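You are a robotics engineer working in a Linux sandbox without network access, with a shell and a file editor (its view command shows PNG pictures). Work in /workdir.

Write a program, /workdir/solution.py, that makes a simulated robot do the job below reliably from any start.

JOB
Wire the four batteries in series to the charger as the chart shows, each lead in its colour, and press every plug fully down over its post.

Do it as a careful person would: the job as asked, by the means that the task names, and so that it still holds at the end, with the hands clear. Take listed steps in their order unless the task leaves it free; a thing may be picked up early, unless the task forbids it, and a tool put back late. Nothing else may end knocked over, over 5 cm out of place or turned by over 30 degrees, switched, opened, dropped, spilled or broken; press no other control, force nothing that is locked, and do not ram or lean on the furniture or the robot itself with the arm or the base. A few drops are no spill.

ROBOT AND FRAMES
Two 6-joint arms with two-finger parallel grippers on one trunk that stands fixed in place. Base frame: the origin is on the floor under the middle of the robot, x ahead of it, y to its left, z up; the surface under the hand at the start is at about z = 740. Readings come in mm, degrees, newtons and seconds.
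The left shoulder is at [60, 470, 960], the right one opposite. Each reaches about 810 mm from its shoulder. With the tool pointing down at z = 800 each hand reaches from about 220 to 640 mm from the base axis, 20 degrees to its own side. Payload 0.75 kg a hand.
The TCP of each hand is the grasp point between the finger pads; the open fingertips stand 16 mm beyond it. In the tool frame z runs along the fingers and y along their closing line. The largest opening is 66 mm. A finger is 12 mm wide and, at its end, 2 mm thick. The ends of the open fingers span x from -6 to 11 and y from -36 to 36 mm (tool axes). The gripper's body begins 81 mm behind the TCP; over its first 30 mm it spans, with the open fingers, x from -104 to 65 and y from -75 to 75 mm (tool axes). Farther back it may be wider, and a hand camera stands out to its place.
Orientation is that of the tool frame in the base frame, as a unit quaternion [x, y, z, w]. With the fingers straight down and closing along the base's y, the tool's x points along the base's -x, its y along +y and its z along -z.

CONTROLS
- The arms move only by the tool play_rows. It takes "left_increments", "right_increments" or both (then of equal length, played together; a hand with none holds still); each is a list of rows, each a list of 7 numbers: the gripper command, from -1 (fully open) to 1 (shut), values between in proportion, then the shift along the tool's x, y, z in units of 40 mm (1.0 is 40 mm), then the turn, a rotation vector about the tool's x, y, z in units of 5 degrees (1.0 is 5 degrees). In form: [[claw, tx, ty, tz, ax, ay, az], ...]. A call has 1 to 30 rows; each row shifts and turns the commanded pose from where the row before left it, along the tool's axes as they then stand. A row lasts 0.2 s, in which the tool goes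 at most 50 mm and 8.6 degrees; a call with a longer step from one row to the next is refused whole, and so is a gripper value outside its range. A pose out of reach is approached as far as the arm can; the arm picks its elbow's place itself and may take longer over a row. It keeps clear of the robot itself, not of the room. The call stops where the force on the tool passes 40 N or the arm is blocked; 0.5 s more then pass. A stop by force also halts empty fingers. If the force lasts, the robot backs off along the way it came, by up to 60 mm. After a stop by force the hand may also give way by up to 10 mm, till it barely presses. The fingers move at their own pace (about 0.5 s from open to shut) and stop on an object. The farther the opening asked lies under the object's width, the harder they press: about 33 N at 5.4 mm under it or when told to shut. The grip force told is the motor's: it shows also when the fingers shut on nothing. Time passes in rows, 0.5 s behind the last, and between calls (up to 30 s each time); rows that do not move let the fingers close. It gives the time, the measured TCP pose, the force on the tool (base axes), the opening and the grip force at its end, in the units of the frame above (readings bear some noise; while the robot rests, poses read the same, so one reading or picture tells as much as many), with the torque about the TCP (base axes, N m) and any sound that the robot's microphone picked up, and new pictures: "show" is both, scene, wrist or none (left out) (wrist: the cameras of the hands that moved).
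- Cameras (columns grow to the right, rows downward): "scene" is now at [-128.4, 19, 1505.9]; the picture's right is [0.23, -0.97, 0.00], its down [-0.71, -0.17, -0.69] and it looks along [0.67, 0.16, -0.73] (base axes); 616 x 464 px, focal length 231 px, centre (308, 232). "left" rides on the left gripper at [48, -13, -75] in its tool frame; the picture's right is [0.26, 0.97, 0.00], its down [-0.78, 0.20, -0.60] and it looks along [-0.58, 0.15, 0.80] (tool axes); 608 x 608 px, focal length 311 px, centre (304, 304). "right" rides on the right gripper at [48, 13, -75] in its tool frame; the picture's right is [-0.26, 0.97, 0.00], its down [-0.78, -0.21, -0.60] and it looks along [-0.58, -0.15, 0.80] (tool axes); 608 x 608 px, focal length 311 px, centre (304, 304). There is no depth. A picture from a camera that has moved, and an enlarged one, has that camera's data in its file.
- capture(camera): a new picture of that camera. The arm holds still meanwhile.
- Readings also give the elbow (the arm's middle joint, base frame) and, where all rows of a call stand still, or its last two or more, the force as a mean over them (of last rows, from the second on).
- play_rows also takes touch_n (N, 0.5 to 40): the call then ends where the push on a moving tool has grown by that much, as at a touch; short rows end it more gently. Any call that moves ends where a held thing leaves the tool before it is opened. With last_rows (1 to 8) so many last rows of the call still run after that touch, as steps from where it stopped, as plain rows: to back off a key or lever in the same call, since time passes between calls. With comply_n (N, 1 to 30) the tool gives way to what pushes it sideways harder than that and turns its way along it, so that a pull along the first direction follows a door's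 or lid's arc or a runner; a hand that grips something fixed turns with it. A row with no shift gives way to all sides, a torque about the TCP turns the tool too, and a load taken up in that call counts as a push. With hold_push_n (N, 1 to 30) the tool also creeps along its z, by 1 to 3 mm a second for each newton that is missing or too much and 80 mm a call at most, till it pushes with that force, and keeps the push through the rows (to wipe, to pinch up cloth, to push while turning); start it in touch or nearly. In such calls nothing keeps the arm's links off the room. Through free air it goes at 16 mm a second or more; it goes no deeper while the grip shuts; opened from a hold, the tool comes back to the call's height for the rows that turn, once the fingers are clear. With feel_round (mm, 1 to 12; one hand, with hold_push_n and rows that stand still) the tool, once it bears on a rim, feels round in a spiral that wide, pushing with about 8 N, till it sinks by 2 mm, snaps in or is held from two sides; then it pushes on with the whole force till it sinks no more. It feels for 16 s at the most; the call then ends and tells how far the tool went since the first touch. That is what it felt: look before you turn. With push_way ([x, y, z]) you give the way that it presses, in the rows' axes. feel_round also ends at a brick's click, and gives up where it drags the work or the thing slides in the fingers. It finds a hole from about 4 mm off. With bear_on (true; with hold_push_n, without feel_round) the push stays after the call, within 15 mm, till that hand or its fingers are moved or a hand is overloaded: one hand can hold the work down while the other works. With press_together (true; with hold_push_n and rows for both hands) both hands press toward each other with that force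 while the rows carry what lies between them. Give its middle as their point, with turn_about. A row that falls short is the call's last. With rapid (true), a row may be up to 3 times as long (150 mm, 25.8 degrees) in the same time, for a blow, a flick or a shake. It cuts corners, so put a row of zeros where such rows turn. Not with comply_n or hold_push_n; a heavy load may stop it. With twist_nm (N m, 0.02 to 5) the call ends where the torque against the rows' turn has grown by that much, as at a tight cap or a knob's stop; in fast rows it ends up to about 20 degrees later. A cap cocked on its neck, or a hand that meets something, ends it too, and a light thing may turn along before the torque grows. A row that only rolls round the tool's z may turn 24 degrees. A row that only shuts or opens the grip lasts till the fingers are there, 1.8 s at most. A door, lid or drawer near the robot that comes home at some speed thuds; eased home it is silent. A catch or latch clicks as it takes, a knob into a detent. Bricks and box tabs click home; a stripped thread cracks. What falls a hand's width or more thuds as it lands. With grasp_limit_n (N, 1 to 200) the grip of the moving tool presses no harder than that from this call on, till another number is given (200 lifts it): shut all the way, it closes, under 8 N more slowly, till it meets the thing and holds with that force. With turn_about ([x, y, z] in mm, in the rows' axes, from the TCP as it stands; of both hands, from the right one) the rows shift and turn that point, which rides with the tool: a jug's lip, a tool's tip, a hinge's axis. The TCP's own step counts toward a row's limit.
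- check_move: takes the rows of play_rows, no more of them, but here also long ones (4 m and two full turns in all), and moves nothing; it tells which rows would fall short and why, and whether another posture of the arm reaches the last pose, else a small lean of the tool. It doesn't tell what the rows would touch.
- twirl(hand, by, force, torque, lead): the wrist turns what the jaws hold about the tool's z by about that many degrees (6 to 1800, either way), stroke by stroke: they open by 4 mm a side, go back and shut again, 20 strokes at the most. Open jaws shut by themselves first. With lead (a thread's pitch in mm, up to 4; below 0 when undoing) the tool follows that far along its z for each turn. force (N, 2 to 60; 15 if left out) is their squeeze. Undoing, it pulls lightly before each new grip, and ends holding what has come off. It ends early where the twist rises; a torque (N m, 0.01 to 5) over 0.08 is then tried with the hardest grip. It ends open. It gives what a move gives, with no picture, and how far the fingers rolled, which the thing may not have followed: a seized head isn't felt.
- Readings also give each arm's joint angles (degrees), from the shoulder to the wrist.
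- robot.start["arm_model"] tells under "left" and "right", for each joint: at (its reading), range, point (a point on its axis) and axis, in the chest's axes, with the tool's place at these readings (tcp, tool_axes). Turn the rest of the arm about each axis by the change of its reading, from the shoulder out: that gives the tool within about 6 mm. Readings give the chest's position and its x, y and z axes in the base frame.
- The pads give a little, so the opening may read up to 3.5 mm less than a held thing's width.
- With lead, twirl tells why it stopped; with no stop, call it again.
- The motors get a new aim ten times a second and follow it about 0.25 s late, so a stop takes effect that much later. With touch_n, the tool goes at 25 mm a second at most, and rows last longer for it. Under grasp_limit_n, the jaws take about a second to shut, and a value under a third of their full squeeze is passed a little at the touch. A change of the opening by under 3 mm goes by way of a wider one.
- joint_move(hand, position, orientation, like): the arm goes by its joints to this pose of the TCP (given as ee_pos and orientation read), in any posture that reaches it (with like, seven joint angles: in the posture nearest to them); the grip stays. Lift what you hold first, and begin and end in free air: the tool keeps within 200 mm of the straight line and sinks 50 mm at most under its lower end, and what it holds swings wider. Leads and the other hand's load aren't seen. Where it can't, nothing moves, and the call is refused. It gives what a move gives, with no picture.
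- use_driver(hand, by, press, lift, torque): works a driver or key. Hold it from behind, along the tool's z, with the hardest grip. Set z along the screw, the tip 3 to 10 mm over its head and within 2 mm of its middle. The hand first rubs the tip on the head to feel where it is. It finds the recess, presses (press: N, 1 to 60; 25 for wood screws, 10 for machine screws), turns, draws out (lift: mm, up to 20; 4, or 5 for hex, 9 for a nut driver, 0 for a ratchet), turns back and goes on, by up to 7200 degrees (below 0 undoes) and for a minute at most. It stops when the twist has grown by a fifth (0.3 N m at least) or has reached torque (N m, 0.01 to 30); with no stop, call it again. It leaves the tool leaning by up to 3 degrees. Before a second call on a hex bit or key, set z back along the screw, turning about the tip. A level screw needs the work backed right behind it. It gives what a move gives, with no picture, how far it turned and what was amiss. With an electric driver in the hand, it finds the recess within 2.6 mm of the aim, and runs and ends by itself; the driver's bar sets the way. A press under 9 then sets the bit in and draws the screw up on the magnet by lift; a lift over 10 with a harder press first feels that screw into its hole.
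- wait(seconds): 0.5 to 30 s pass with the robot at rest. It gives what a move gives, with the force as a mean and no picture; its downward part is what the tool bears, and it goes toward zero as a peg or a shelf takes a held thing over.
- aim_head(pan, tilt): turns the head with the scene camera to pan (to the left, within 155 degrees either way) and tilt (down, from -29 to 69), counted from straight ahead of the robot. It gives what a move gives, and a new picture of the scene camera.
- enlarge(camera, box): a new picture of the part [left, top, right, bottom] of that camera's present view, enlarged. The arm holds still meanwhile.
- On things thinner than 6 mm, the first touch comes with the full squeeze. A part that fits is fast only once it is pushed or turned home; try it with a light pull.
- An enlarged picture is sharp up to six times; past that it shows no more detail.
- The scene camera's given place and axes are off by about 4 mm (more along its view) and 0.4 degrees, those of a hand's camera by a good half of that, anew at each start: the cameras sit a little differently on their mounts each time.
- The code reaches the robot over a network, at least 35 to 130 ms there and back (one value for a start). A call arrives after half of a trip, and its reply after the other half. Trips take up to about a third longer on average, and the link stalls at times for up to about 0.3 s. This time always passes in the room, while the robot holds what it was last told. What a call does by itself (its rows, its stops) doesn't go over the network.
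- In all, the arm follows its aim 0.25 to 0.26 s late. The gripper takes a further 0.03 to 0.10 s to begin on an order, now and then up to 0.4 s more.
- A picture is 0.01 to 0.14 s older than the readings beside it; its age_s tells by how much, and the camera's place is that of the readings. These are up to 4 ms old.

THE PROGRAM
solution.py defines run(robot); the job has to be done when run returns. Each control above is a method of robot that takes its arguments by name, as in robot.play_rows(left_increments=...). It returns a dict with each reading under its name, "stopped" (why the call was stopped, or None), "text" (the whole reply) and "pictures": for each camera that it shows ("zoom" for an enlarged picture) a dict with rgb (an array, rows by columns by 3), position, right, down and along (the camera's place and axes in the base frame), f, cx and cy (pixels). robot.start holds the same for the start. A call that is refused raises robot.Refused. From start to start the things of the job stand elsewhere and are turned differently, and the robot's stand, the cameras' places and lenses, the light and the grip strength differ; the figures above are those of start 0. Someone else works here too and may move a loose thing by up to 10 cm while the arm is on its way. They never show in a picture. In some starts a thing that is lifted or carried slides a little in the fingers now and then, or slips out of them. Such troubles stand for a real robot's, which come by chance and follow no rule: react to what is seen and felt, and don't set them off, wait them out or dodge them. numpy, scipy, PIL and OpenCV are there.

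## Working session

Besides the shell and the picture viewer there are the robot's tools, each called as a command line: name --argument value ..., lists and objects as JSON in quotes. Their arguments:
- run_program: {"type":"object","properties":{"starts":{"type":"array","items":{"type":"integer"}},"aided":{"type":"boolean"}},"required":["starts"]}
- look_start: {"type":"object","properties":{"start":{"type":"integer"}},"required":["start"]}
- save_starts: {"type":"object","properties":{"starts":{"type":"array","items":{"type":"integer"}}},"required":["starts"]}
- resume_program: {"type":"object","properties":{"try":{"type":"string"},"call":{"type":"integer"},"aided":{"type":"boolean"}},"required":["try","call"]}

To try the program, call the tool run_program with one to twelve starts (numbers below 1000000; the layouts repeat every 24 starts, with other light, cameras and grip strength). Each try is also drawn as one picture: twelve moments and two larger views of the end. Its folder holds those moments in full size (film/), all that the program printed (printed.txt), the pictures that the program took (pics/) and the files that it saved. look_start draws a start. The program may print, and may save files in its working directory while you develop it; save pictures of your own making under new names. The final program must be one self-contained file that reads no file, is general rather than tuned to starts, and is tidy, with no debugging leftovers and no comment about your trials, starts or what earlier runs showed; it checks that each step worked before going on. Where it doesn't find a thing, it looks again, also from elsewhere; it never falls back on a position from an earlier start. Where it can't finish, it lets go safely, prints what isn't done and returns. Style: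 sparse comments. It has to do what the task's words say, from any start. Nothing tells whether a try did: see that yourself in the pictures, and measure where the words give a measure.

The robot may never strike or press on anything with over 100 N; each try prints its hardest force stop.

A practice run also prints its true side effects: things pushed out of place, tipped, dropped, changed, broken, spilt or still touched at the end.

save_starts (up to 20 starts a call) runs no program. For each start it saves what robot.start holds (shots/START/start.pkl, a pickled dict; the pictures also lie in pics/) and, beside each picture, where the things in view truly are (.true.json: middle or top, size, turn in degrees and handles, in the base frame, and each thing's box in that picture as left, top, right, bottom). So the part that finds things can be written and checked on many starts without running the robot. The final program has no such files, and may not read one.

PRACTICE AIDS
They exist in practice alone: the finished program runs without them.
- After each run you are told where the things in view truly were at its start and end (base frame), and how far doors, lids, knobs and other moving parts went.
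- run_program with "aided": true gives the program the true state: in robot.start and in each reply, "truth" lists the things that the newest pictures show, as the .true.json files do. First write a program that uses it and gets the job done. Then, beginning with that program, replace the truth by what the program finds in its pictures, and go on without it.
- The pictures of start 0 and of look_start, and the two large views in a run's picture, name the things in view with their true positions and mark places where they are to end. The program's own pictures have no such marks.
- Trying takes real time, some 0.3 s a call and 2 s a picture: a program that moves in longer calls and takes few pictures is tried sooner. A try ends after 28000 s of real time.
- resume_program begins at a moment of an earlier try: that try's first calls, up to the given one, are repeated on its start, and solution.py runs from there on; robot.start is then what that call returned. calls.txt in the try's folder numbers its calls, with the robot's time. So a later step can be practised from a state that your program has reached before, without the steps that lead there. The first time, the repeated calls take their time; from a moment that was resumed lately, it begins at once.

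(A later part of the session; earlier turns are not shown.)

```bash
cd /workdir && cat see.py model.py dev.py
```

```text
# ---------------------------------------------------------------- finding the rack, plugs and leads

def find_rack(view):
    """The rack's pose in a view of the whole bench, or None."""
    v, u = np.nonzero(view.map['green'] > 0.5)
    P = view.on_plane(np.column_stack([u, v]), TABLE + TOP)
    P = P[(P[:, 0] < 700) & (abs(P[:, 1]) < 400)]
    if len(P) < 500:
        return None
    near = P[P[:, 0] < np.percentile(P[:, 0], 60)]
    T = turned(-np.degrees(np.arctan(np.polyfit(near[:, 1], near[:, 0], 1)[0])),
               (np.median(P[:, 0]) + 25, np.mean(np.percentile(near[:, 1], (2, 98))), TABLE))
    T = align(view, RACK, T, 45)
    (T,), score = fit([view], RACK, [T], (20, 3), (14, 10, 8, 5, 3, 2, 2), (0, 0, TOP))
    return T if score[0, 0] > 0.2 * score[0, 1] else None


def blobs(view, colour, radius, allowed):
    """Middles of the patches of a colour that are as thick as a plug, whose radius is given in pixels."""
    mask = ((view.map[colour] > 0.5) & (view.hidden == 0)).astype(np.uint8)
    _, labels, stats, _ = cv2.connectedComponentsWithStats(1 - mask, connectivity=4)
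    mask |= (stats[:, cv2.CC_STAT_AREA] < 1.2 * radius ** 2)[labels]
    depth = cv2.distanceTransform(mask, cv2.DIST_L2, 5)
    weight = cv2.GaussianBlur(depth, (0, 0), 0.4 * radius) * (depth > 0.62 * radius) * allowed
    spots = []
    while weight.max() > 0 and len(spots) < 16:
        v, u = np.unravel_index(weight.argmax(), weight.shape)
        if depth[v, u] < 1.7 * radius:
            spots.append(np.array([u, v], float))
        cv2.circle(weight, (int(u), int(v)), int(1.6 * depth[v, u]) + 1, 0, -1)
    return spots


def cylinder(eye, rays, radius, lo, hi):
    """Distance along rays to a cylinder round the z axis (infinite where they miss), and its normals there."""
    a, b = np.sum(rays[..., :2] ** 2, -1) + 1e-9, np.sum(eye[..., :2] * rays[..., :2], -1)
    half = np.sqrt(np.maximum(b * b - a * (np.sum(eye[..., :2] ** 2, -1) - radius ** 2), 0)) / a
    ends = [(z - eye[..., 2]) / (rays[..., 2] + 1e-9) for z in (lo, hi)]
    side, end = -b / a - half, np.minimum(*ends)
    t = np.maximum(side, end)
    normals = np.where((side > end)[..., None], (eye + t[..., None] * rays) * [1, 1, 0] / radius, -np.sign(rays) * UP)
    return np.where(t < np.minimum(side + 2 * half, np.maximum(*ends)), t, np.inf), normals


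def mismatch(view, colour, poses):
    """How badly each pose explains the plug's patch of colour and the shading in it; 1 is not at all."""
    middle = poses[0, :3, 3]
    grid = np.mgrid[-26:26.1:1.3, -26:26.1:1.3].reshape(2, -1).T
    uv = view.project(middle) + grid[norm(grid) < 26] * view.scale(middle)
    uv = uv[sample(view.hidden, uv[None])[0] == 0]
    inside = sample(view.map[colour], uv[None])[0] if len(uv) else np.zeros(0)
    if (inside > 0.5).sum() < 30:
        return np.ones(len(poses))
    light = np.log(sample(view.rgb, uv[None])[0].max(1) + 0.03)
    inner = sample(cv2.erode(view.map[colour], np.ones((3, 3))), uv[None])[0] > 0.5
    R = poses[:, :3, :3]
    eye, rays = (view.eye - poses[:, None, :3, 3]) @ R, view.ray(uv) @ R
    t, normals = cylinder(eye, rays, 11, -15, 15)
    P = eye + np.minimum(t, 1e4)[..., None] * rays
    r = norm(P[..., :2])
    hole, rim = (P[..., 2] < -14.9) & (r < 5.5), (abs(P[..., 2]) > 13) & (r > 9)
    rim |= (P[..., 2] < -14.9) & (abs(r - 6.5) < 1)
    for radius, lo, hi in ((4.3, 9, 15), (3.4, 15, 20.5), (2.5, 20.5, 28)):
        s, n = cylinder((eye + 3 * UP)[..., [1, 2, 0]], rays[..., [1, 2, 0]], radius, lo, hi)
        normals = np.where((s < t)[..., None], n[..., [2, 0, 1]], normals)
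        hole, rim, t = hole & (s >= t), rim & (s >= t), np.minimum(s, t)
    hit = np.isfinite(t)
    # Brightness goes with the way a surface faces, and falls toward the table.
    n = normals @ np.swapaxes(R, 1, 2)
    h = np.where(hit, view.eye[2] + np.minimum(t, 1e4) * view.ray(uv)[:, 2] - middle[2], 0)[..., None] / 15
    X = np.concatenate([n, n * n, n * np.roll(n, 1, -1), h, h * h], -1)
    spread = np.mean(abs(light - np.median(light[inside > 0.5]))[inside > 0.5]) + 0.02
    weight = hit * inner * ~hole * ~rim
    for _ in range(2):
        W = np.swapaxes(X * weight[..., None], 1, 2)
        off = light - (X @ np.linalg.solve(W @ X + 0.05 * np.eye(11), (W @ light)[..., None]))[..., 0]
        weight = weight / (1 + (off / spread) ** 2)
    shade = np.where(hole, ramp(off, -0.2, 0), 1 - np.exp(-(1.6 * off / spread) ** 2))
    shade = np.where(inner & ~rim, shade, 0.25)
    return np.where(hit, 1 - inside * (1 - shade), inside).sum(1) / inside.sum()


def fit_plug(views, centres, colour, anchor=None):
    """Poses of a plug that may lie any way up near the given centres, and the share of its outline seen.

    anchor is where the other end of its lead is held, if it is.
    """
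    def refined(parts, R, near, reaches, slack=40):
        poses, score = fit(views, parts, [frame(R, p) for p in centres], (8, slack), reaches,
                           starts=[frame(R, T[:3, 3]) for T in near], joined=True)
        return np.mean(score[:, 0] / (score[:, 1] + 6)), poses

    def doubt(poses, turns):
        turn = poses[0] @ turns
        cost = np.mean([mismatch(view, colour, T @ turns) for view, T in zip(views, poses)], 0)
        cost += 0.3 * ramp(turn[:, 2, 0], -0.35, -0.6) + 0.1 * ramp(turn[:, 2, 2], -0.3, -0.7)
        if anchor is not None:
            cost += 0.1 * ramp(turn[:, :3, 0] @ unit(anchor - centres[0]), 0.3, -0.3)
        return cost - 0.02 * (turn[:, 2, 2] > 0.98) - 0.02 * (abs(turn[:, 2, 2]) < 0.05)

    parts = plug_parts(colour)
    reach = int(np.clip(4 * views[-1].scale(centres[-1]), 5, 14))
    leans = [(0, 0)] + [(a, 45) for a in range(0, 360, 60)] + [(a, 90) for a in range(0, 180, 45)]
    bodies = [refined(parts[:1], turned(a, back=b)[:3, :3], [frame(p=p) for p in centres], (reach, reach // 2, 3, 2))
              for a, b in leans]
    bodies.sort(key=lambda body: -body[0])
    # The outline is nearly the same whichever end is nearer.
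    (share, best), ray = bodies[0], unit(centres[-1] - views[-1].eye)
    bodies.insert(1, refined(parts[:1], swing(UP, best[0][:3, 2] - 2 * ray * (ray @ best[0][:3, 2])), best, (3, 2)))
    distinct = []
    for _, poses in (body for body in bodies if body[0] > 0.7 * share or body is bodies[0]):
        if all(abs(poses[0][:3, 2] @ other[0][:3, 2]) < 0.96 for other in distinct):
            distinct.append(poses)
    turns = np.array([turned(0, back=flip) @ turned(a) for flip in (0, 180) for a in range(0, 360, 10)])
    results = []
    for poses in distinct[:3]:
        slack = 40
        if abs(poses[0][2, 2]) < 0.35:
            slack = 0.5
            poses = refined(parts[:1], swing(UP, poses[0][:3, 2] * [1, 1, 0]), poses, (3, 2), slack)[1]
        cost = doubt(poses, turns)
        for k in cost.reshape(2, -1).argmin(1) + [0, len(turns) // 2]:
            share, found = refined(parts, (poses[0] @ turns[k])[:3, :3], poses, (4, 3, 2, 2), slack)
            results.append((doubt(found, turns[:1])[0] - 0.3 * share, found, share))
            if DEBUG > 1: print('      %.3f %.2f %.3f' % (results[-1][0] + 0.3 * share, share, results[-1][0]), desc(found[0]))
    return min(results, key=lambda result: result[0])[1:]


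def arch(A, B):
    """A smooth curve of the cable's length from plug A to plug B."""
    a, b = apply(A, (21, 0, -3)), apply(B, (21, 0, -3))
    t = np.linspace(0, 1, 37)[:, None]
    curves = [(1 - t) ** 3 * a + 3 * t * (1 - t) ** 2 * (a + k * A[:3, 0]) + 3 * t * t * (1 - t) * (b + k * B[:3, 0])
              + t ** 3 * b for k in range(30, 170, 10)]
    return min(curves, key=lambda P: abs(norm(np.diff(P, axis=0)).sum() - (SPAN - 42)))


def trace(view, colour, A, B):
    """The best way for a cable from plug A to plug B through the picture, and the share of it in colour."""
    curve = arch(A, B)
    uv = view.project(curve)
    normals = unit(np.gradient(uv, axis=0))[:, ::-1] * [1, -1]
    aside = np.arange(-40, 41) * view.scale(curve[0])
    grid = uv[:, None] + aside[None, :, None] * normals[:, None]
    seen = sample(cv2.GaussianBlur(view.map[colour], (0, 0), 1.0), grid)
    jump = np.subtract.outer(np.arange(81), np.arange(81))
    total, back = -0.1 * (np.arange(81) - 40.0) ** 2, []
    for row in seen[1:]:
        options = total[None] - 0.012 * jump ** 2
        back.append(options.argmax(1))
        total = options.max(1) + row
    path = [np.argmax(total - 0.1 * (np.arange(81) - 40.0) ** 2)]
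    for came in back[::-1]:
        path.insert(0, came[path[0]])
    rows = np.arange(len(uv))
    way = grid[rows, path]
    length = norm(np.diff(view.on_plane(way, curve[:, 2:]), axis=0)).sum()
    steps = np.diff(curve, axis=0)
    bend = np.max(norm(np.diff(unit(steps), axis=0)) / norm(steps[1:]))
    return way, seen[rows, path].mean() - ramp(abs(length - (SPAN - 42)), 25, 100) - 0.4 * ramp(bend, 0.08, 0.3)


class Plug:
    def __init__(self, colour, pose, post=None):
        self.colour, self.pose, self.post = colour, pose, post
        self.firm = False  # seen to be fully down on its post
        self.presses = 0
        self.proud = None  # how high it then seemed to stand to the head camera
        self.mate = None  # the plug at the cable's other end
        self.link = 0.0  # how plainly that cable is seen
        self.lead = None  # a token that it has shared with its mate so far
        self.way = self.cable = None  # the cable in the picture and on the table
        self.sights = []  # views of the plug, each with where its middle is in it

    @property
    def at(self):
        return self.pose[:3, 3]

    @property
    def anchor(self):
        """Where the other end of its lead is, if that is on a post."""
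        return self.mate.at if self.mate and self.mate.post else None

    def balls(self):
        """Spheres (x, y, z, radius) that fill the plug and its boot."""
        spheres = ((0, 0, 4, 15), (0, 0, -4, 15), (19, 0, -3, 4), (29, 0, -3, 3))
        return [np.append(apply(self.pose, s[:3]), s[3]) for s in spheres]


def standing_proud(view, plug):
    """How far above its seat a plug on a post stands, or None if the post is bare."""
    core = view.mask(apply(plug.pose, lathe([(4, -12), (4, 8)]))) > 0
    if view.map[plug.colour][core].mean() < 0.55 and view.map['grey'][core].mean() > 0.25:
        return None
    reach = int(np.clip(4 * view.scale(plug.at), 4, 14))
    (seen,), score = fit([view], plug_parts(plug.colour), [plug.pose], (4, 2), (reach, reach // 2, 3, 2, 2), joined=True)
    ray = unit(plug.at - view.eye)
    across = UP - 0.94 * ray[2] * ray
    log('   proud', plug.post, '%.1f' % (across @ (seen[:3, 3] - plug.at) / across[2]), seen[:3, 3] - plug.at, score[0], 'core %.2f' % view.map[plug.colour][core].mean())
    return across @ (seen[:3, 3] - plug.at) / across[2]


def on_post(view, plug):
    """The pose of a plug that was put on a post, from close by, or None if it is not there."""
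    parts = plug_parts(plug.colour)
    if plug.colour != 'yellow':
        view.hidden |= view.mask(apply(plug.pose, lathe([(12.4, -17), (12.4, -15)])), grow=2)
    starts = [plug.pose, shifted(plug.pose, 5 * UP)]
    starts += [shifted(plug.pose, 7 * UP) @ turned(a, back=15) @ turned(-a) @ frame(p=2 * UP) for a in range(0, 360, 90)]
    fits = [fit([view], parts, [T], (3, 10), (10, 6, 4, 3, 2, 2), (0, 0, -12), joined=True) for T in starts]
    (seen,), ((hits, n),) = max(fits, key=lambda found: found[1][0] @ [1, -0.3] - 0.3 * angle(found[0][0][:3, 2], UP))
    if hits < 0.4 * n:
        seen = plug.pose
    core = view.mask(apply(seen, lathe([(5, -10), (5, 10)]))) > view.hidden
    log('   posted', plug.post, seen[:3, 3] - plug.at, 'lean', seen[:2, 2] * 57.3, '%.0f/%.0f' % (hits, n), 'core %.2f' % (view.map[plug.colour][core].sum() / (core.sum() + 1)))
    return seen if core.any() and view.map[plug.colour][core].mean() > 0.6 else None


def loose_plugs(view, rack, colour, most):
    """The plugs of a colour that lie on the table."""
    P = view.on_plane(np.dstack(np.meshgrid(np.arange(view.w), np.arange(view.h))), TABLE + 15)
    allowed = (P[..., 0] > 255) & (P[..., 0] < rack[0, 3] + 90) & (abs(P[..., 1]) < 620)
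    view.hidden |= view.mask(*(apply(rack, box(*block)) for block in BLOCKS[:5]), grow=2)
    found = []
    for spot in blobs(view, colour, 11 * view.scale(np.median(P[allowed > view.hidden], 0)), allowed):
        (pose,), share = fit_plug([view], [view.on_plane(spot, TABLE + 15)], colour)
        pose[:3, 3] = view.on_plane(view.project(pose[:3, 3]), resting_height(pose))
        found.append((share, Plug(colour, pose)))
        found[-1][1].sights = [(view, pose[:3, 3].copy())]
    plugs = []
    for share, plug in sorted(found, key=lambda f: -f[0]):
        if share > 0.35 and all(norm(plug.at - other.at) > 17 for other in plugs):
            plugs.append(plug)
            plug.share = share  #dev
    return plugs[:most]


def pair_up(view, plugs):
    """Give each plug the mate that its cable leads to."""
    links = {(a, b): trace(view, a.colour, a.pose, b.pose) for a, b in combinations(plugs, 2)
             if a.colour == b.colour and not (a.post and b.post) and norm(a.at - b.at) < SPAN + 20}

    def best(rest):
        if len(rest) < 2:
            return 0, []
        a, options = rest[0], [best(rest[1:])]
        for b in rest[1:]:
            if (a, b) in links:
                total, pairs = best([p for p in rest[1:] if p is not b])
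                known = (0.3 if a.lead is b.lead else -0.3) if a.lead and b.lead else 0
                options.append((total + links[a, b][1] + known + 1.5, pairs + [(a, b)]))
        return max(options, key=lambda option: option[0])

    for a, b in best(plugs)[1]:
        a.mate, b.mate = b, a
        a.lead = b.lead = object()
        a.link = b.link = links[a, b][1]
        a.way, b.way = links[a, b][0], links[a, b][0][::-1]
        a.cable = b.cable = view.on_plane(a.way, TABLE + 5)


def lies_under(view, a, b):
    """Whether the lead of plug a passes under that of plug b."""
    def fine(way):
        return np.column_stack([np.interp(np.arange(0, len(way) - 1, 0.2), np.arange(len(way)), c) for c in way.T])

    mine, theirs = fine(a.way), fine(b.way)
    apart = norm(mine[:, None] - theirs[None])
    close = apart.min(1) < 2.0
    if not close.any():
        return False
    i = np.nonzero(close)[0]
    j = apart[i].argmin(1)
    if a.colour == b.colour:
        # A cable is highest next to its plugs.
        return np.minimum(j, len(theirs) - j).min() < np.minimum(i, len(mine) - i).min()
    spots = (mine[i] + theirs[j])[None] / 2
    return sample(view.map[b.colour], spots).mean() > sample(view.map[a.colour], spots).mean()


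# ---------------------------------------------------------------- the things

TABLE = 740.0
EDGE = 280.0  # x of the table's front edge
TOP = 93.0  # battery lids above the table
SEAT = TOP + 17  # middle of a plug that is home
SPAN = 220.0  # a stretched lead, from plug to plug

# The rack's frame: origin on the table under its middle, x to the rear, y to the left.
BATTERIES = (142.5, 47.5, -47.5, -142.5)
POSTS = {'charger +': (0.0, 235.0), 'charger -': (0.0, -235.0),
         **{f'{n} {sign}': (x, y) for n, y in enumerate(BATTERIES, 1) for sign, x in (('-', -42.0), ('+', 42.0))}}

# The chart, from right to left so that no lead arches over a post still to be used; nearer post first.
CHART = [('black', 'charger -', '4 -'), ('yellow', '3 -', '4 +'), ('yellow', '2 -', '3 +'),
         ('yellow', '1 -', '2 +'), ('red', 'charger +', '1 +')]

# Boxes round the batteries, their bar, the charger's posts, the charger, the tray, the plate and the table.
BLOCKS = np.array([[-56, 56, -177, 177, 0, TOP], [-10, 10, -205, 205, 0, TOP + 5], [-23, 23, 214, 256, 0, TOP],
                   [-23, 23, -256, -214, 0, TOP], [110, 260, -125, 125, 0, 85], [-66, 66, -190, 190, 0, 19],
                   [-72, 72, -276, 276, 0, 4], [-900, 900, -900, 900, -90, 0]])


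def rack_parts():
    """Convex parts of the rack, each with its colour and the colour around it."""
    post = lathe([(4.96, 2), (4.96, 13.9), (4.35, 15.3), (2.9, 15.95)], 24)
    collar = lathe([(12.4, 0), (12.4, 1.95)])
    marks = (box(-40.5, -35.8, -28.4, -18.8, 0, 0), box(37.8, 48, -24.9, -22.5, 0, 0),
             box(41.7, 44.1, -28.9, -18.6, 0, 0), box(-55.4, -55.4, -17.1, 17.1, -62.4, -27.9),
             box(-9.2, 8.4, -34, 34, 2.9, 3.6))
    parts = [(post + [x, y, TOP], 'grey', None) for x, y in POSTS.values()]
    for y in BATTERIES:
        lid = np.array([0, y, TOP])
        parts += [(collar + lid + [-42, 0, 0], 'black', 'green'), (collar + lid + [42, 0, 0], 'red', 'green'),
                  (bevelled(55.5, 34.35, -25, 0, 1.8) + lid, 'green', None)]
        parts += [(mark + lid, 'grey', 'green') for mark in marks]
    for colour, y in (('red', 235), ('black', -235)):
        parts.append((bevelled(22.2, 20.1, 4, TOP - 0.3, 4) + [0, y, 0], colour, None))
    return parts + [(box(-22.5, -22.5, -244, -226, TOP - 30.1, TOP - 21.5), 'grey', 'black')]


RACK = rack_parts()

# A plug's frame: origin in its middle, z to its top, x along the boot where the cable leaves it.
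PLUG = lathe([(10.4, -15), (11, -14.2), (11, 13.2), (10.5, 14.5), (9.2, 15)])
BOOT = lathe([(4.7, 9), (3.0, 20.5)], 16)[:, [2, 0, 1]] - [0, 0, 3]

FINGER = np.array([[x, y, 15.67] for x in (-4.8, 5.16) for y in (0.05, 1.64)]
                  + [[x, y, -32] for x in (-21.19, 15.28) for y in (4.41, 20.81)])
FINGER_ROOT = np.array([[x, y, z] for x, z in ((-28, -50), (22, -48), (20, -62), (-20, -62)) for y in (5.5, 32)])


def fingers(width, shape=FINGER):
    return [(shape + [0, width / 2, 0]) * [1, side, 1] for side in (1, -1)]


def plug_parts(colour):
    return [(PLUG, colour, None), (BOOT, colour, None)]


def resting_height(plug):
    return TABLE + 15 * abs(plug[2, 2]) + 11 * norm(plug[:2, 2])


DEBUG = 1
MOST_TROUBLES = 7
TROUBLES = []
def note(e):
    import traceback
    TROUBLES.append(e); log('RETRY', e if isinstance(e, Retry) else 'BUG ' + traceback.format_exc())
RESUME = None
import time, pickle, io, gzip
np.set_printoptions(precision=1, suppress=True, linewidth=220)
LOG = open('log.txt', 'w')
CALLS = [0]
def log(*a):
    print('%4d' % CALLS[0], *a, file=LOG, flush=True)
def desc(T): return 'p%s tilt %.0f boot %.0f/%.0f' % (T[:3, 3], angle(T[:3, 2], UP), heading(T[:3, 0]), 90 - angle(T[:3, 0], UP))
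class Counting:
    def __init__(self, robot): self.r = robot; self.start = robot.start; self.Refused = robot.Refused
    def __getattr__(self, name):
        def call(**k):
            out = getattr(self.r, name)(**k); CALLS[0] += 1
            return out
        return call
_view_init = View.__init__
def _init(self, pic): _view_init(self, pic); self._pic = pic
def _get(self): return {k: v for k, v in self.__dict__.items() if k not in ('rgb', 'map')}
def _set(self, s): _view_init(self, s['_pic']); self.__dict__.update(s)
View.__init__, View.__getstate__, View.__setstate__ = _init, _get, _set
def checkpoint(tag, *state):
    class P(pickle.Pickler):
        def persistent_id(self, o):
            if isinstance(o, Counting): return 'robot'
            if isinstance(o, type) and globals().get(o.__name__) is o and o.__module__ == View.__module__: return o.__name__
            if o is state[0].planner.tables: return 'tables'
    with open('ck_%04d_%s.pkl' % (CALLS[0], tag), 'wb') as f: P(f).dump((CALLS[0], state))
def restore(path, robot):
    class U(pickle.Unpickler):
        def persistent_load(self, name): return robot if name == 'robot' else {} if name == 'tables' else globals()[name]
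    CALLS[0], state = U(open(path, 'rb')).load()
    d = state[0].planner.__dict__; d.pop('blame', None); d.setdefault('failed', [])
    for p in state[0].plugs + list(state[0].home.values()): p.__dict__.setdefault('presses', 1)
    return state
```

```bash
cd /workdir && cat arm.py kin.py
```

```text
OPEN, OPEN_CLAW, NARROW_CLAW = 46.0, -0.4, -0.05


class Retry(Exception):
    """A step did not work out: let go, look again and plan anew."""


def hovering(hands, height):
    """Hand poses drawn back, half upward and half along the fingers."""
    moved = hands.copy()
    moved[..., :3, 3] += height * unit(UP - hands[..., :3, 2])
    return moved


def straight(start, goals, step):
    path = [start]
    for goal in goals:
        shift, turn = gap(path[-1], goal)
        n = int(max(shift / step, turn / 6.5)) + 1
        path += [between(path[-1], goal, (i + 1) / n) for i in range(n)]


class Arm:
    """One arm. Goals are poses of its fingers in the world as the head camera sees it."""

    def __init__(self, robot, side):
        self.robot, self.side, self.reply = robot, side, robot.start
        chest = frame(np.array(self.reply['chest axes']).T, self.reply['chest position'])
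        self.chain = Chain(self.reply['arm_model'][side], chest)
        outward = 1 if side == 'left' else -1
        self.rest = frame(ori(), (380, 560 * outward, 1010))
        self.lookout = frame(ori(), (310, 200 * outward, 1010))
        self.command = self.reading
        self.claw, self.lost = -1.0, False
        # Offsets of the six joints, of the arm's foot and of the hand's camera; learnt from seeing the rack.
        self.error, self.doubt = np.zeros(12), np.diag([1, 0.4, 0.5, 3.5, 1, 1.5, 5, 5, 3, 1.5, 1.5, 1.5]) ** 2
        self.learnt_at = None
        self.local = np.eye(4)  # what the last look adds to that
        self.tips = frame(p=(2.8, 0, 0.9))  # the fingers as the hand's camera sees them, in the tool's frame
        self.camera = inv(self.reading) @ View(self.reply['pictures'][side]).T
        # How far each joint trails its command when falling and when rising; learnt on the way.
        self.lag = np.array([[-0.15, -1.3, -0.35, -0.3, -0.4, -0.1], [0.15, 0.4, 0.5, 0.3, 0.2, 0.1]])
        self.free_lag = None  # the same before a cable began to pull
        self.push = 0.0  # the downward force that the command is set for
        self.held = None  # the pose of a plug in the fingers
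        self.trail = []  # the way that it has been carried
        self.find_fingers(self.reply['pictures'][side])
        self.first_view = self.view(self.reply['pictures'][side])

    @property
    def reading(self):
        return frame(Rot.from_quat(self.reply[self.side + '_orientation']).as_matrix(), self.reply[self.side + '_ee_pos'])

    @property
    def hand(self):
        return self.true(self.reading) @ self.tips

    @property
    def width(self):
        return self.reply[self.side + '_width']

    @property
    def force(self):
        return np.array(self.reply[self.side + '_ft_force'])

    def modelled(self, q, error):
        return frame(p=error[6:9]) @ self.chain.forward(q + error[:6]) @ frame(p=error[9:])

    def true(self, reading):
        return self.local @ self.modelled(self.chain.solve(reading), self.error)

    def flange(self, hands):
        return frame(p=-self.error[6:9]) @ inv(self.local) @ hands @ inv(frame(p=self.error[9:]) @ self.tips)

    def joints(self, hands):
        return self.chain.solve(self.flange(hands)) - self.error[:6]

    def margin(self, hands):
        return self.chain.margin(self.flange(hands), self.error[:6])

    def learn(self, reading, seen):
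        """Take in where the tool truly was at a reading, unless that is beyond belief."""
        def miss(error):
            T = self.modelled(q, error)
            return np.append(seen[:3, 3] - T[:3, 3], Rot.from_matrix(seen[:3, :3] @ T[:3, :3].T).as_rotvec(degrees=True))

        q = self.chain.solve(reading)
        off = miss(self.error)
        H = np.column_stack([off - miss(self.error + d) for d in np.eye(12)])
        surprise = np.linalg.inv(H @ self.doubt @ H.T + np.diag([2, 2, 2, 0.6, 0.6, 0.6]) ** 2)
        log('   CAL', self.side, q.round(), off, '%.0f' % (off @ surprise @ off), self.error)
        if off @ surprise @ off > 120:
            return False
        if self.learnt_at is None or abs(q - self.learnt_at).max() > 8:
            gain = self.doubt @ H.T @ surprise
            self.error, self.doubt, self.learnt_at = self.error + gain @ off, self.doubt - gain @ H @ self.doubt, q
        self.local = seen @ inv(self.modelled(q, self.error))
        return True

    def shift(self, d):
        self.local = shifted(self.local, d)

    def winding(self, hands):
        """How far the hand is turned about the vertical, whole turns of the joints counted."""
        q = self.joints(hands)
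        rough = q[..., 0] - q[..., 5]
        return rough + wrap(heading(hands[..., :3, 1]) - 90 - rough)

    def play(self, poses, look=False):
        rows, last = [], self.command
        for T in poses:
            shift, turn = gap(last, T)
            n = int(max(shift / 45, turn / 8)) + 1
            for S in [between(last, T, (i + 1) / n) for i in range(n)]:
                D = inv(last) @ S
                row = [self.claw, *D[:3, 3] / 40, *Rot.from_matrix(D[:3, :3]).as_rotvec(degrees=True) / 5]
                rows.append([float(x) for x in row])
                last = S
        self.command = last
        for i in range(0, len(rows), 30):
            extra = {'show': 'wrist'} if look and i + 30 >= len(rows) else {}
            self.reply = self.robot.play_rows(**{self.side + '_increments': rows[i:i + 30]}, **extra)
            if self.reply['stopped'] or 'out of reach' in self.reply['text']:
                self.command, self.push, self.lost = self.reading, 0.0, True
                raise Retry(f"the {self.side} arm stopped: {self.reply['stopped'] or 'out of reach'}")
        if self.held is not None and self.width < 12:
            raise Retry('the plug slipped out of the fingers')

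    def can_follow(self, path):
        margins = self.margin(path)
        if margins.min() < 0: log('   margin', margins.min(), self.joints(path)[margins.argmin()].round(), '%d/%d' % (margins.argmin(), len(path)))
        return margins.min() > min(margins[0], 0) - 2.5 and abs(np.diff(self.joints(path), axis=0)).max() < 90

    def move(self, *goals, step=20.0, push=0.0, look=False):
        """Straight lines through the goals, with each joint led by as much as friction and push hold it back."""
        path = straight(self.hand, goals, step)
        if not self.can_follow(path):
            raise Retry(f'the {self.side} arm cannot go that way')
        joints = self.joints(path)
        small = len(goals) == 1 and gap(path[0], path[-1])[0] < 8
        mark = joints[0]
        give = self.chain.give(joints[-1])
        lead = self.chain.solve(self.command) - mark - give * self.push
        poses, run = [], np.zeros(6)
        for q, force in zip(joints[1:], np.linspace(self.push, push, len(joints))[1:]):
            d = q - mark
            want = np.where(d > 0, self.lag[1], self.lag[0])
            if small and not (push or self.push):
                want = np.where(d > 0, np.maximum(want, lead), np.minimum(want, lead))
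            lead = lead + (want - lead) * ramp(abs(d), 0.03, 0.15)
            run = np.where(abs(d) > 0.1, np.where(d * run > 0, run + d, d), run)
            mark = np.where(abs(d) > 0.1, q, mark)
            poses.append(self.chain.forward(q + lead + give * force))
        if self.held is not None:
            self.trail += goals
        pushed, self.push = push or self.push, push
        self.play(poses + poses[-1:], look)
        if pushed or self.lost:
            return
        now = self.chain.solve(self.reading)
        for j in np.nonzero((abs(run) > 2) | (abs(run) > 0.3) & ((now - joints[0]) * run > 0.1))[0]:
            way = int(run[j] > 0)
            self.lag[way, j] += 0.5 * np.clip(q[j] + lead[j] - now[j] - self.lag[way, j], -1, 1)
        if gap(self.hand, path[-1])[0] > 12: log('   TRAILS', self.hand[:3, 3] - path[-1][:3, 3], self.force)

    def sink(self, R, point, target, forces, enough=-np.inf):
        """Bring a point of the hand straight down to a target, pushing with each force in turn."""
        for force in forces:
            height = apply(self.hand, point)[2] - target[2]
            if height < enough:
                break
            force = min(force, self.push + 0.7 * max(36 - norm(self.force), 0))  # short of the robot's force stop
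            self.move(frame(R, target + UP * max(height - 3, 0) - R @ point), step=2, push=force)
            log('   sink', force, apply(self.hand, point) - target, self.force)

    def resume(self):
        """After a stop the robot aims at a pose that is not known: give it a known one."""
        if self.lost:
            T = self.reading
            self.reply = self.robot.joint_move(hand=self.side, position=T[:3, 3].tolist(),
                                               orientation=Rot.from_matrix(T[:3, :3]).as_quat().tolist(),
                                               like=self.reply[self.side + '_joint angles'])
            self.command, self.lost = T, False

    def sweep(self, start, goal, track=None):
        """Poses along a track from start to goal, with the wrist turning evenly so that it meets no limit."""
        def posed(q):
            return self.local @ self.modelled(q, self.error) @ self.tips

        q0, q1 = self.joints(start), self.joints(goal)
        n = int(max(abs(q1 - q0).max() / 6, gap(start, goal)[0] / 35)) + 2
        free, stiff = [0, 1, 2, 4], np.diag([0.05, 0.05, 0.3, 0.6])
        poses = []
        for t in np.arange(1, n) / n:
            target = track(t) if track else between(start, goal, t)[:3, 3]
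            even = q0 + (q1 - q0) * t
            q = even.copy()
            for _ in range(3):
                here = posed(q)[:3, 3]
                J = np.column_stack([posed(q + d)[:3, 3] - here for d in np.eye(6)[free]])
                q[free] += np.linalg.solve(J.T @ J + stiff, J.T @ (target - here) - stiff @ (q - even)[free])
                q[[2, 4]] = np.clip(q[[2, 4]], np.minimum(even[[2, 4]], (28, 22)), np.maximum(even[[2, 4]], (150, 117)))
            poses.append(self.within_reach(posed(q)))
        return poses + [goal]

    def within_reach(self, T):
        """T, drawn toward the shoulder or away from the trunk as far as need be."""
        if self.margin(T) > 1:
            return T
        ways = unit([(self.chain.shoulder - T[:3, 3]) * [1, 1, 0], UP, (1, 0, 0)])
        tries = np.array([shifted(T, way * d) for d in range(0, 200, 8) for way in ways])
        return tries[np.argmax(self.margin(tries) > 1)]

    def travel(self, goal, look=False):
        """Up, across above everything on the bench, and down to the goal."""
        shift, turn = gap(self.hand, goal)
        if shift < 45 and turn < 25:
            return self.move(goal, look=look)
        self.local = np.eye(4)
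        start, end = (self.within_reach(shifted(T, UP * max(TABLE + 215 - T[2, 3], 0))) for T in (self.hand, goal))
        self.move(start, *self.sweep(start, end), goal, goal, step=40, look=look)

    def park(self):
        if gap(self.hand, self.rest)[0] > 50:
            self.travel(self.rest)

    def grip(self, claw, look=False):
        self.claw = claw
        self.play([self.command] * 4, look)

    def let_go(self, claw=OPEN_CLAW):
        self.held = None
        if self.free_lag is not None:
            self.lag, self.free_lag = self.free_lag, None
        if self.push:
            self.move(self.hand)
        self.grip(claw)

    def put_back(self):
        """Take a held plug back by the way it came."""
        if self.held is not None and self.width > 12:
            trail, self.held = self.trail, None
            self.move(shifted(self.hand, UP * 25), *(T for T in trail[::-1] if T[2, 3] > TABLE + SEAT + 25), *trail[1::-1])

    def withdraw(self):
        if gap(self.hand, self.rest)[0] > 50:
            self.let_go()
            self.move(self.within_reach(hovering(self.hand, 40)), step=10)

    def view(self, picture):
        view = View(picture)
        view.reading = self.reading
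        view.T = self.true(self.reading) @ self.camera
        shapes = fingers(self.width) + fingers(self.width, np.vstack([FINGER[4:], FINGER_ROOT]))
        view.hidden = view.mask(*(apply(self.hand, P) for P in shapes), grow=2)
        return view

    def look(self):
        """The hand camera's view, from the last move if that took a picture."""
        if self.side not in (self.reply.get('pictures') or ()):
            self.play([self.command], look=True)
        return self.view(self.reply['pictures'][self.side])

    def find_fingers(self, picture):
        view = View(picture)
        view.T = self.camera
        parts = [(P, 'black', None) for P in fingers(self.width)]
        (tips,), score = fit([view], parts, [self.tips], (3, 0.2), (12, 8, 5, 3, 2), view.eye,
                             [align(view, parts, self.tips, 35)])
        log('   tips', self.side, tips[:3, 3], score)
        if score[0, 0] > 0.3 * score[0, 1]:
            self.tips = tips

    def find_rack(self, view, rack, span, pivot=(0, 0, TOP)):
        """Correct the arm's idea of the world by where the rack is seen."""
        start = align(view, RACK, rack, span) if span else rack
        (seen,), score = fit([view], RACK, [rack], (10, 2.5), (14, 10, 8, 5, 3, 2, 2), pivot, [start])
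        log('   rack', self.side, apply(seen, pivot) - apply(rack, pivot), Rot.from_matrix(seen[:3, :3] @ rack[:3, :3].T).as_rotvec(degrees=True), score)
        if score[0, 0] < min(60, 25 + 0.25 * score[0, 1]) or not self.learn(view.reading, rack @ inv(seen) @ view.T @ inv(self.camera)):
            return False
        view.T = rack @ inv(seen) @ view.T
        return True


# ---------------------------------------------------------------- the arms

STIFFNESS = np.array([1.3, 4.1, 4.1, 0.65, 1.5, 0.5])  # N m for a degree
TRUNK = (149, 811)  # x and z of the trunk's upper front edge, which the robot keeps these spheres away from
HAND_BALLS = np.array([[x, y * side, z, r] for side in (1, -1) for x, y, z, r in
                       ((0, 35, -11, 50), (0, 27, -80, 78), (-100, 17, -113, 38), (0, 0, -171, 69))])


class Chain:
    """Waist, shoulder, elbow and a ball wrist; angles in degrees."""

    def __init__(self, model, chest):
        points = np.array(model['point'], float)
        self.shoulder = apply(chest, points[1])
        self.upper = norm(points[3] - points[1])
        self.fore = norm(points[5] - points[3])
        self.hand = norm(np.array(model['tcp']) - points[5])

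    def forward(self, q):
        upper = Rot.from_euler('ZY', q[:2], degrees=True).as_matrix()
        fore = Rot.from_euler('ZY', [q[0], q[1] + q[2]], degrees=True).as_matrix()
        R = fore @ Rot.from_euler('ZYZ', q[3:], degrees=True).as_matrix()
        return frame(R, self.shoulder + self.upper * upper[:, 2] + self.fore * fore[:, 2] + self.hand * R[:, 2])

    def solve(self, T):
        w = T[..., :3, 3] - self.hand * T[..., :3, 2] - self.shoulder
        waist = np.arctan2(w[..., 1], w[..., 0])
        d = norm(w)
        elbow = np.arccos(np.clip((d * d - self.upper ** 2 - self.fore ** 2) / (2 * self.upper * self.fore), -1, 1))
        shoulder = np.arccos(w[..., 2] / d) - np.arctan2(self.fore * np.sin(elbow), self.upper + self.fore * np.cos(elbow))
        back = Rot.from_euler('ZY', np.stack([waist, shoulder + elbow], -1).reshape(-1, 2)).inv().as_matrix()
        M = back.reshape(T[..., :3, :3].shape) @ T[..., :3, :3]
        return np.degrees(np.stack([waist, shoulder, elbow, np.arctan2(M[..., 1, 2], M[..., 0, 2]),
                                    np.arccos(np.clip(M[..., 2, 2], -1, 1)), np.arctan2(M[..., 2, 1], -M[..., 2, 0])], -1))

    def give(self, q):
        """Degrees that each joint yields for a newton that the fingertips press down with."""
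        heights = np.array([apply(self.forward(q + d), (0, 0, 12))[2] for d in np.eye(7, 6) * 0.1])
        return (heights[6] - heights[:6]) / np.radians(100) / STIFFNESS

    def margin(self, T, offsets):
        """Degrees left to the nearest joint limit, or the like for a stretched arm or a hand near the trunk."""
        q = self.solve(T) - offsets
        spare = self.upper + self.fore - norm(T[..., :3, 3] - self.hand * T[..., :3, 2] - self.shoulder)
        left = np.minimum(q - [-110, -60, 4, -120, 14, -171], [110, 80, 155, 120, 122, 171] - q)
        left = np.maximum(left, left / [1, 1, 1, 12, 3, 1])  # two of these limits only keep off the straight wrist
        balls = HAND_BALLS[:, :3] @ np.swapaxes(T[..., ::2, :3], -1, -2) + T[..., None, ::2, 3]
        clear = (norm(np.maximum(balls - TRUNK, 0)) - HAND_BALLS[:, 3]).min(-1)
        return np.minimum(np.minimum(left.min(-1), (spare - 8) / 2.5), (clear - 14) / 2)
```

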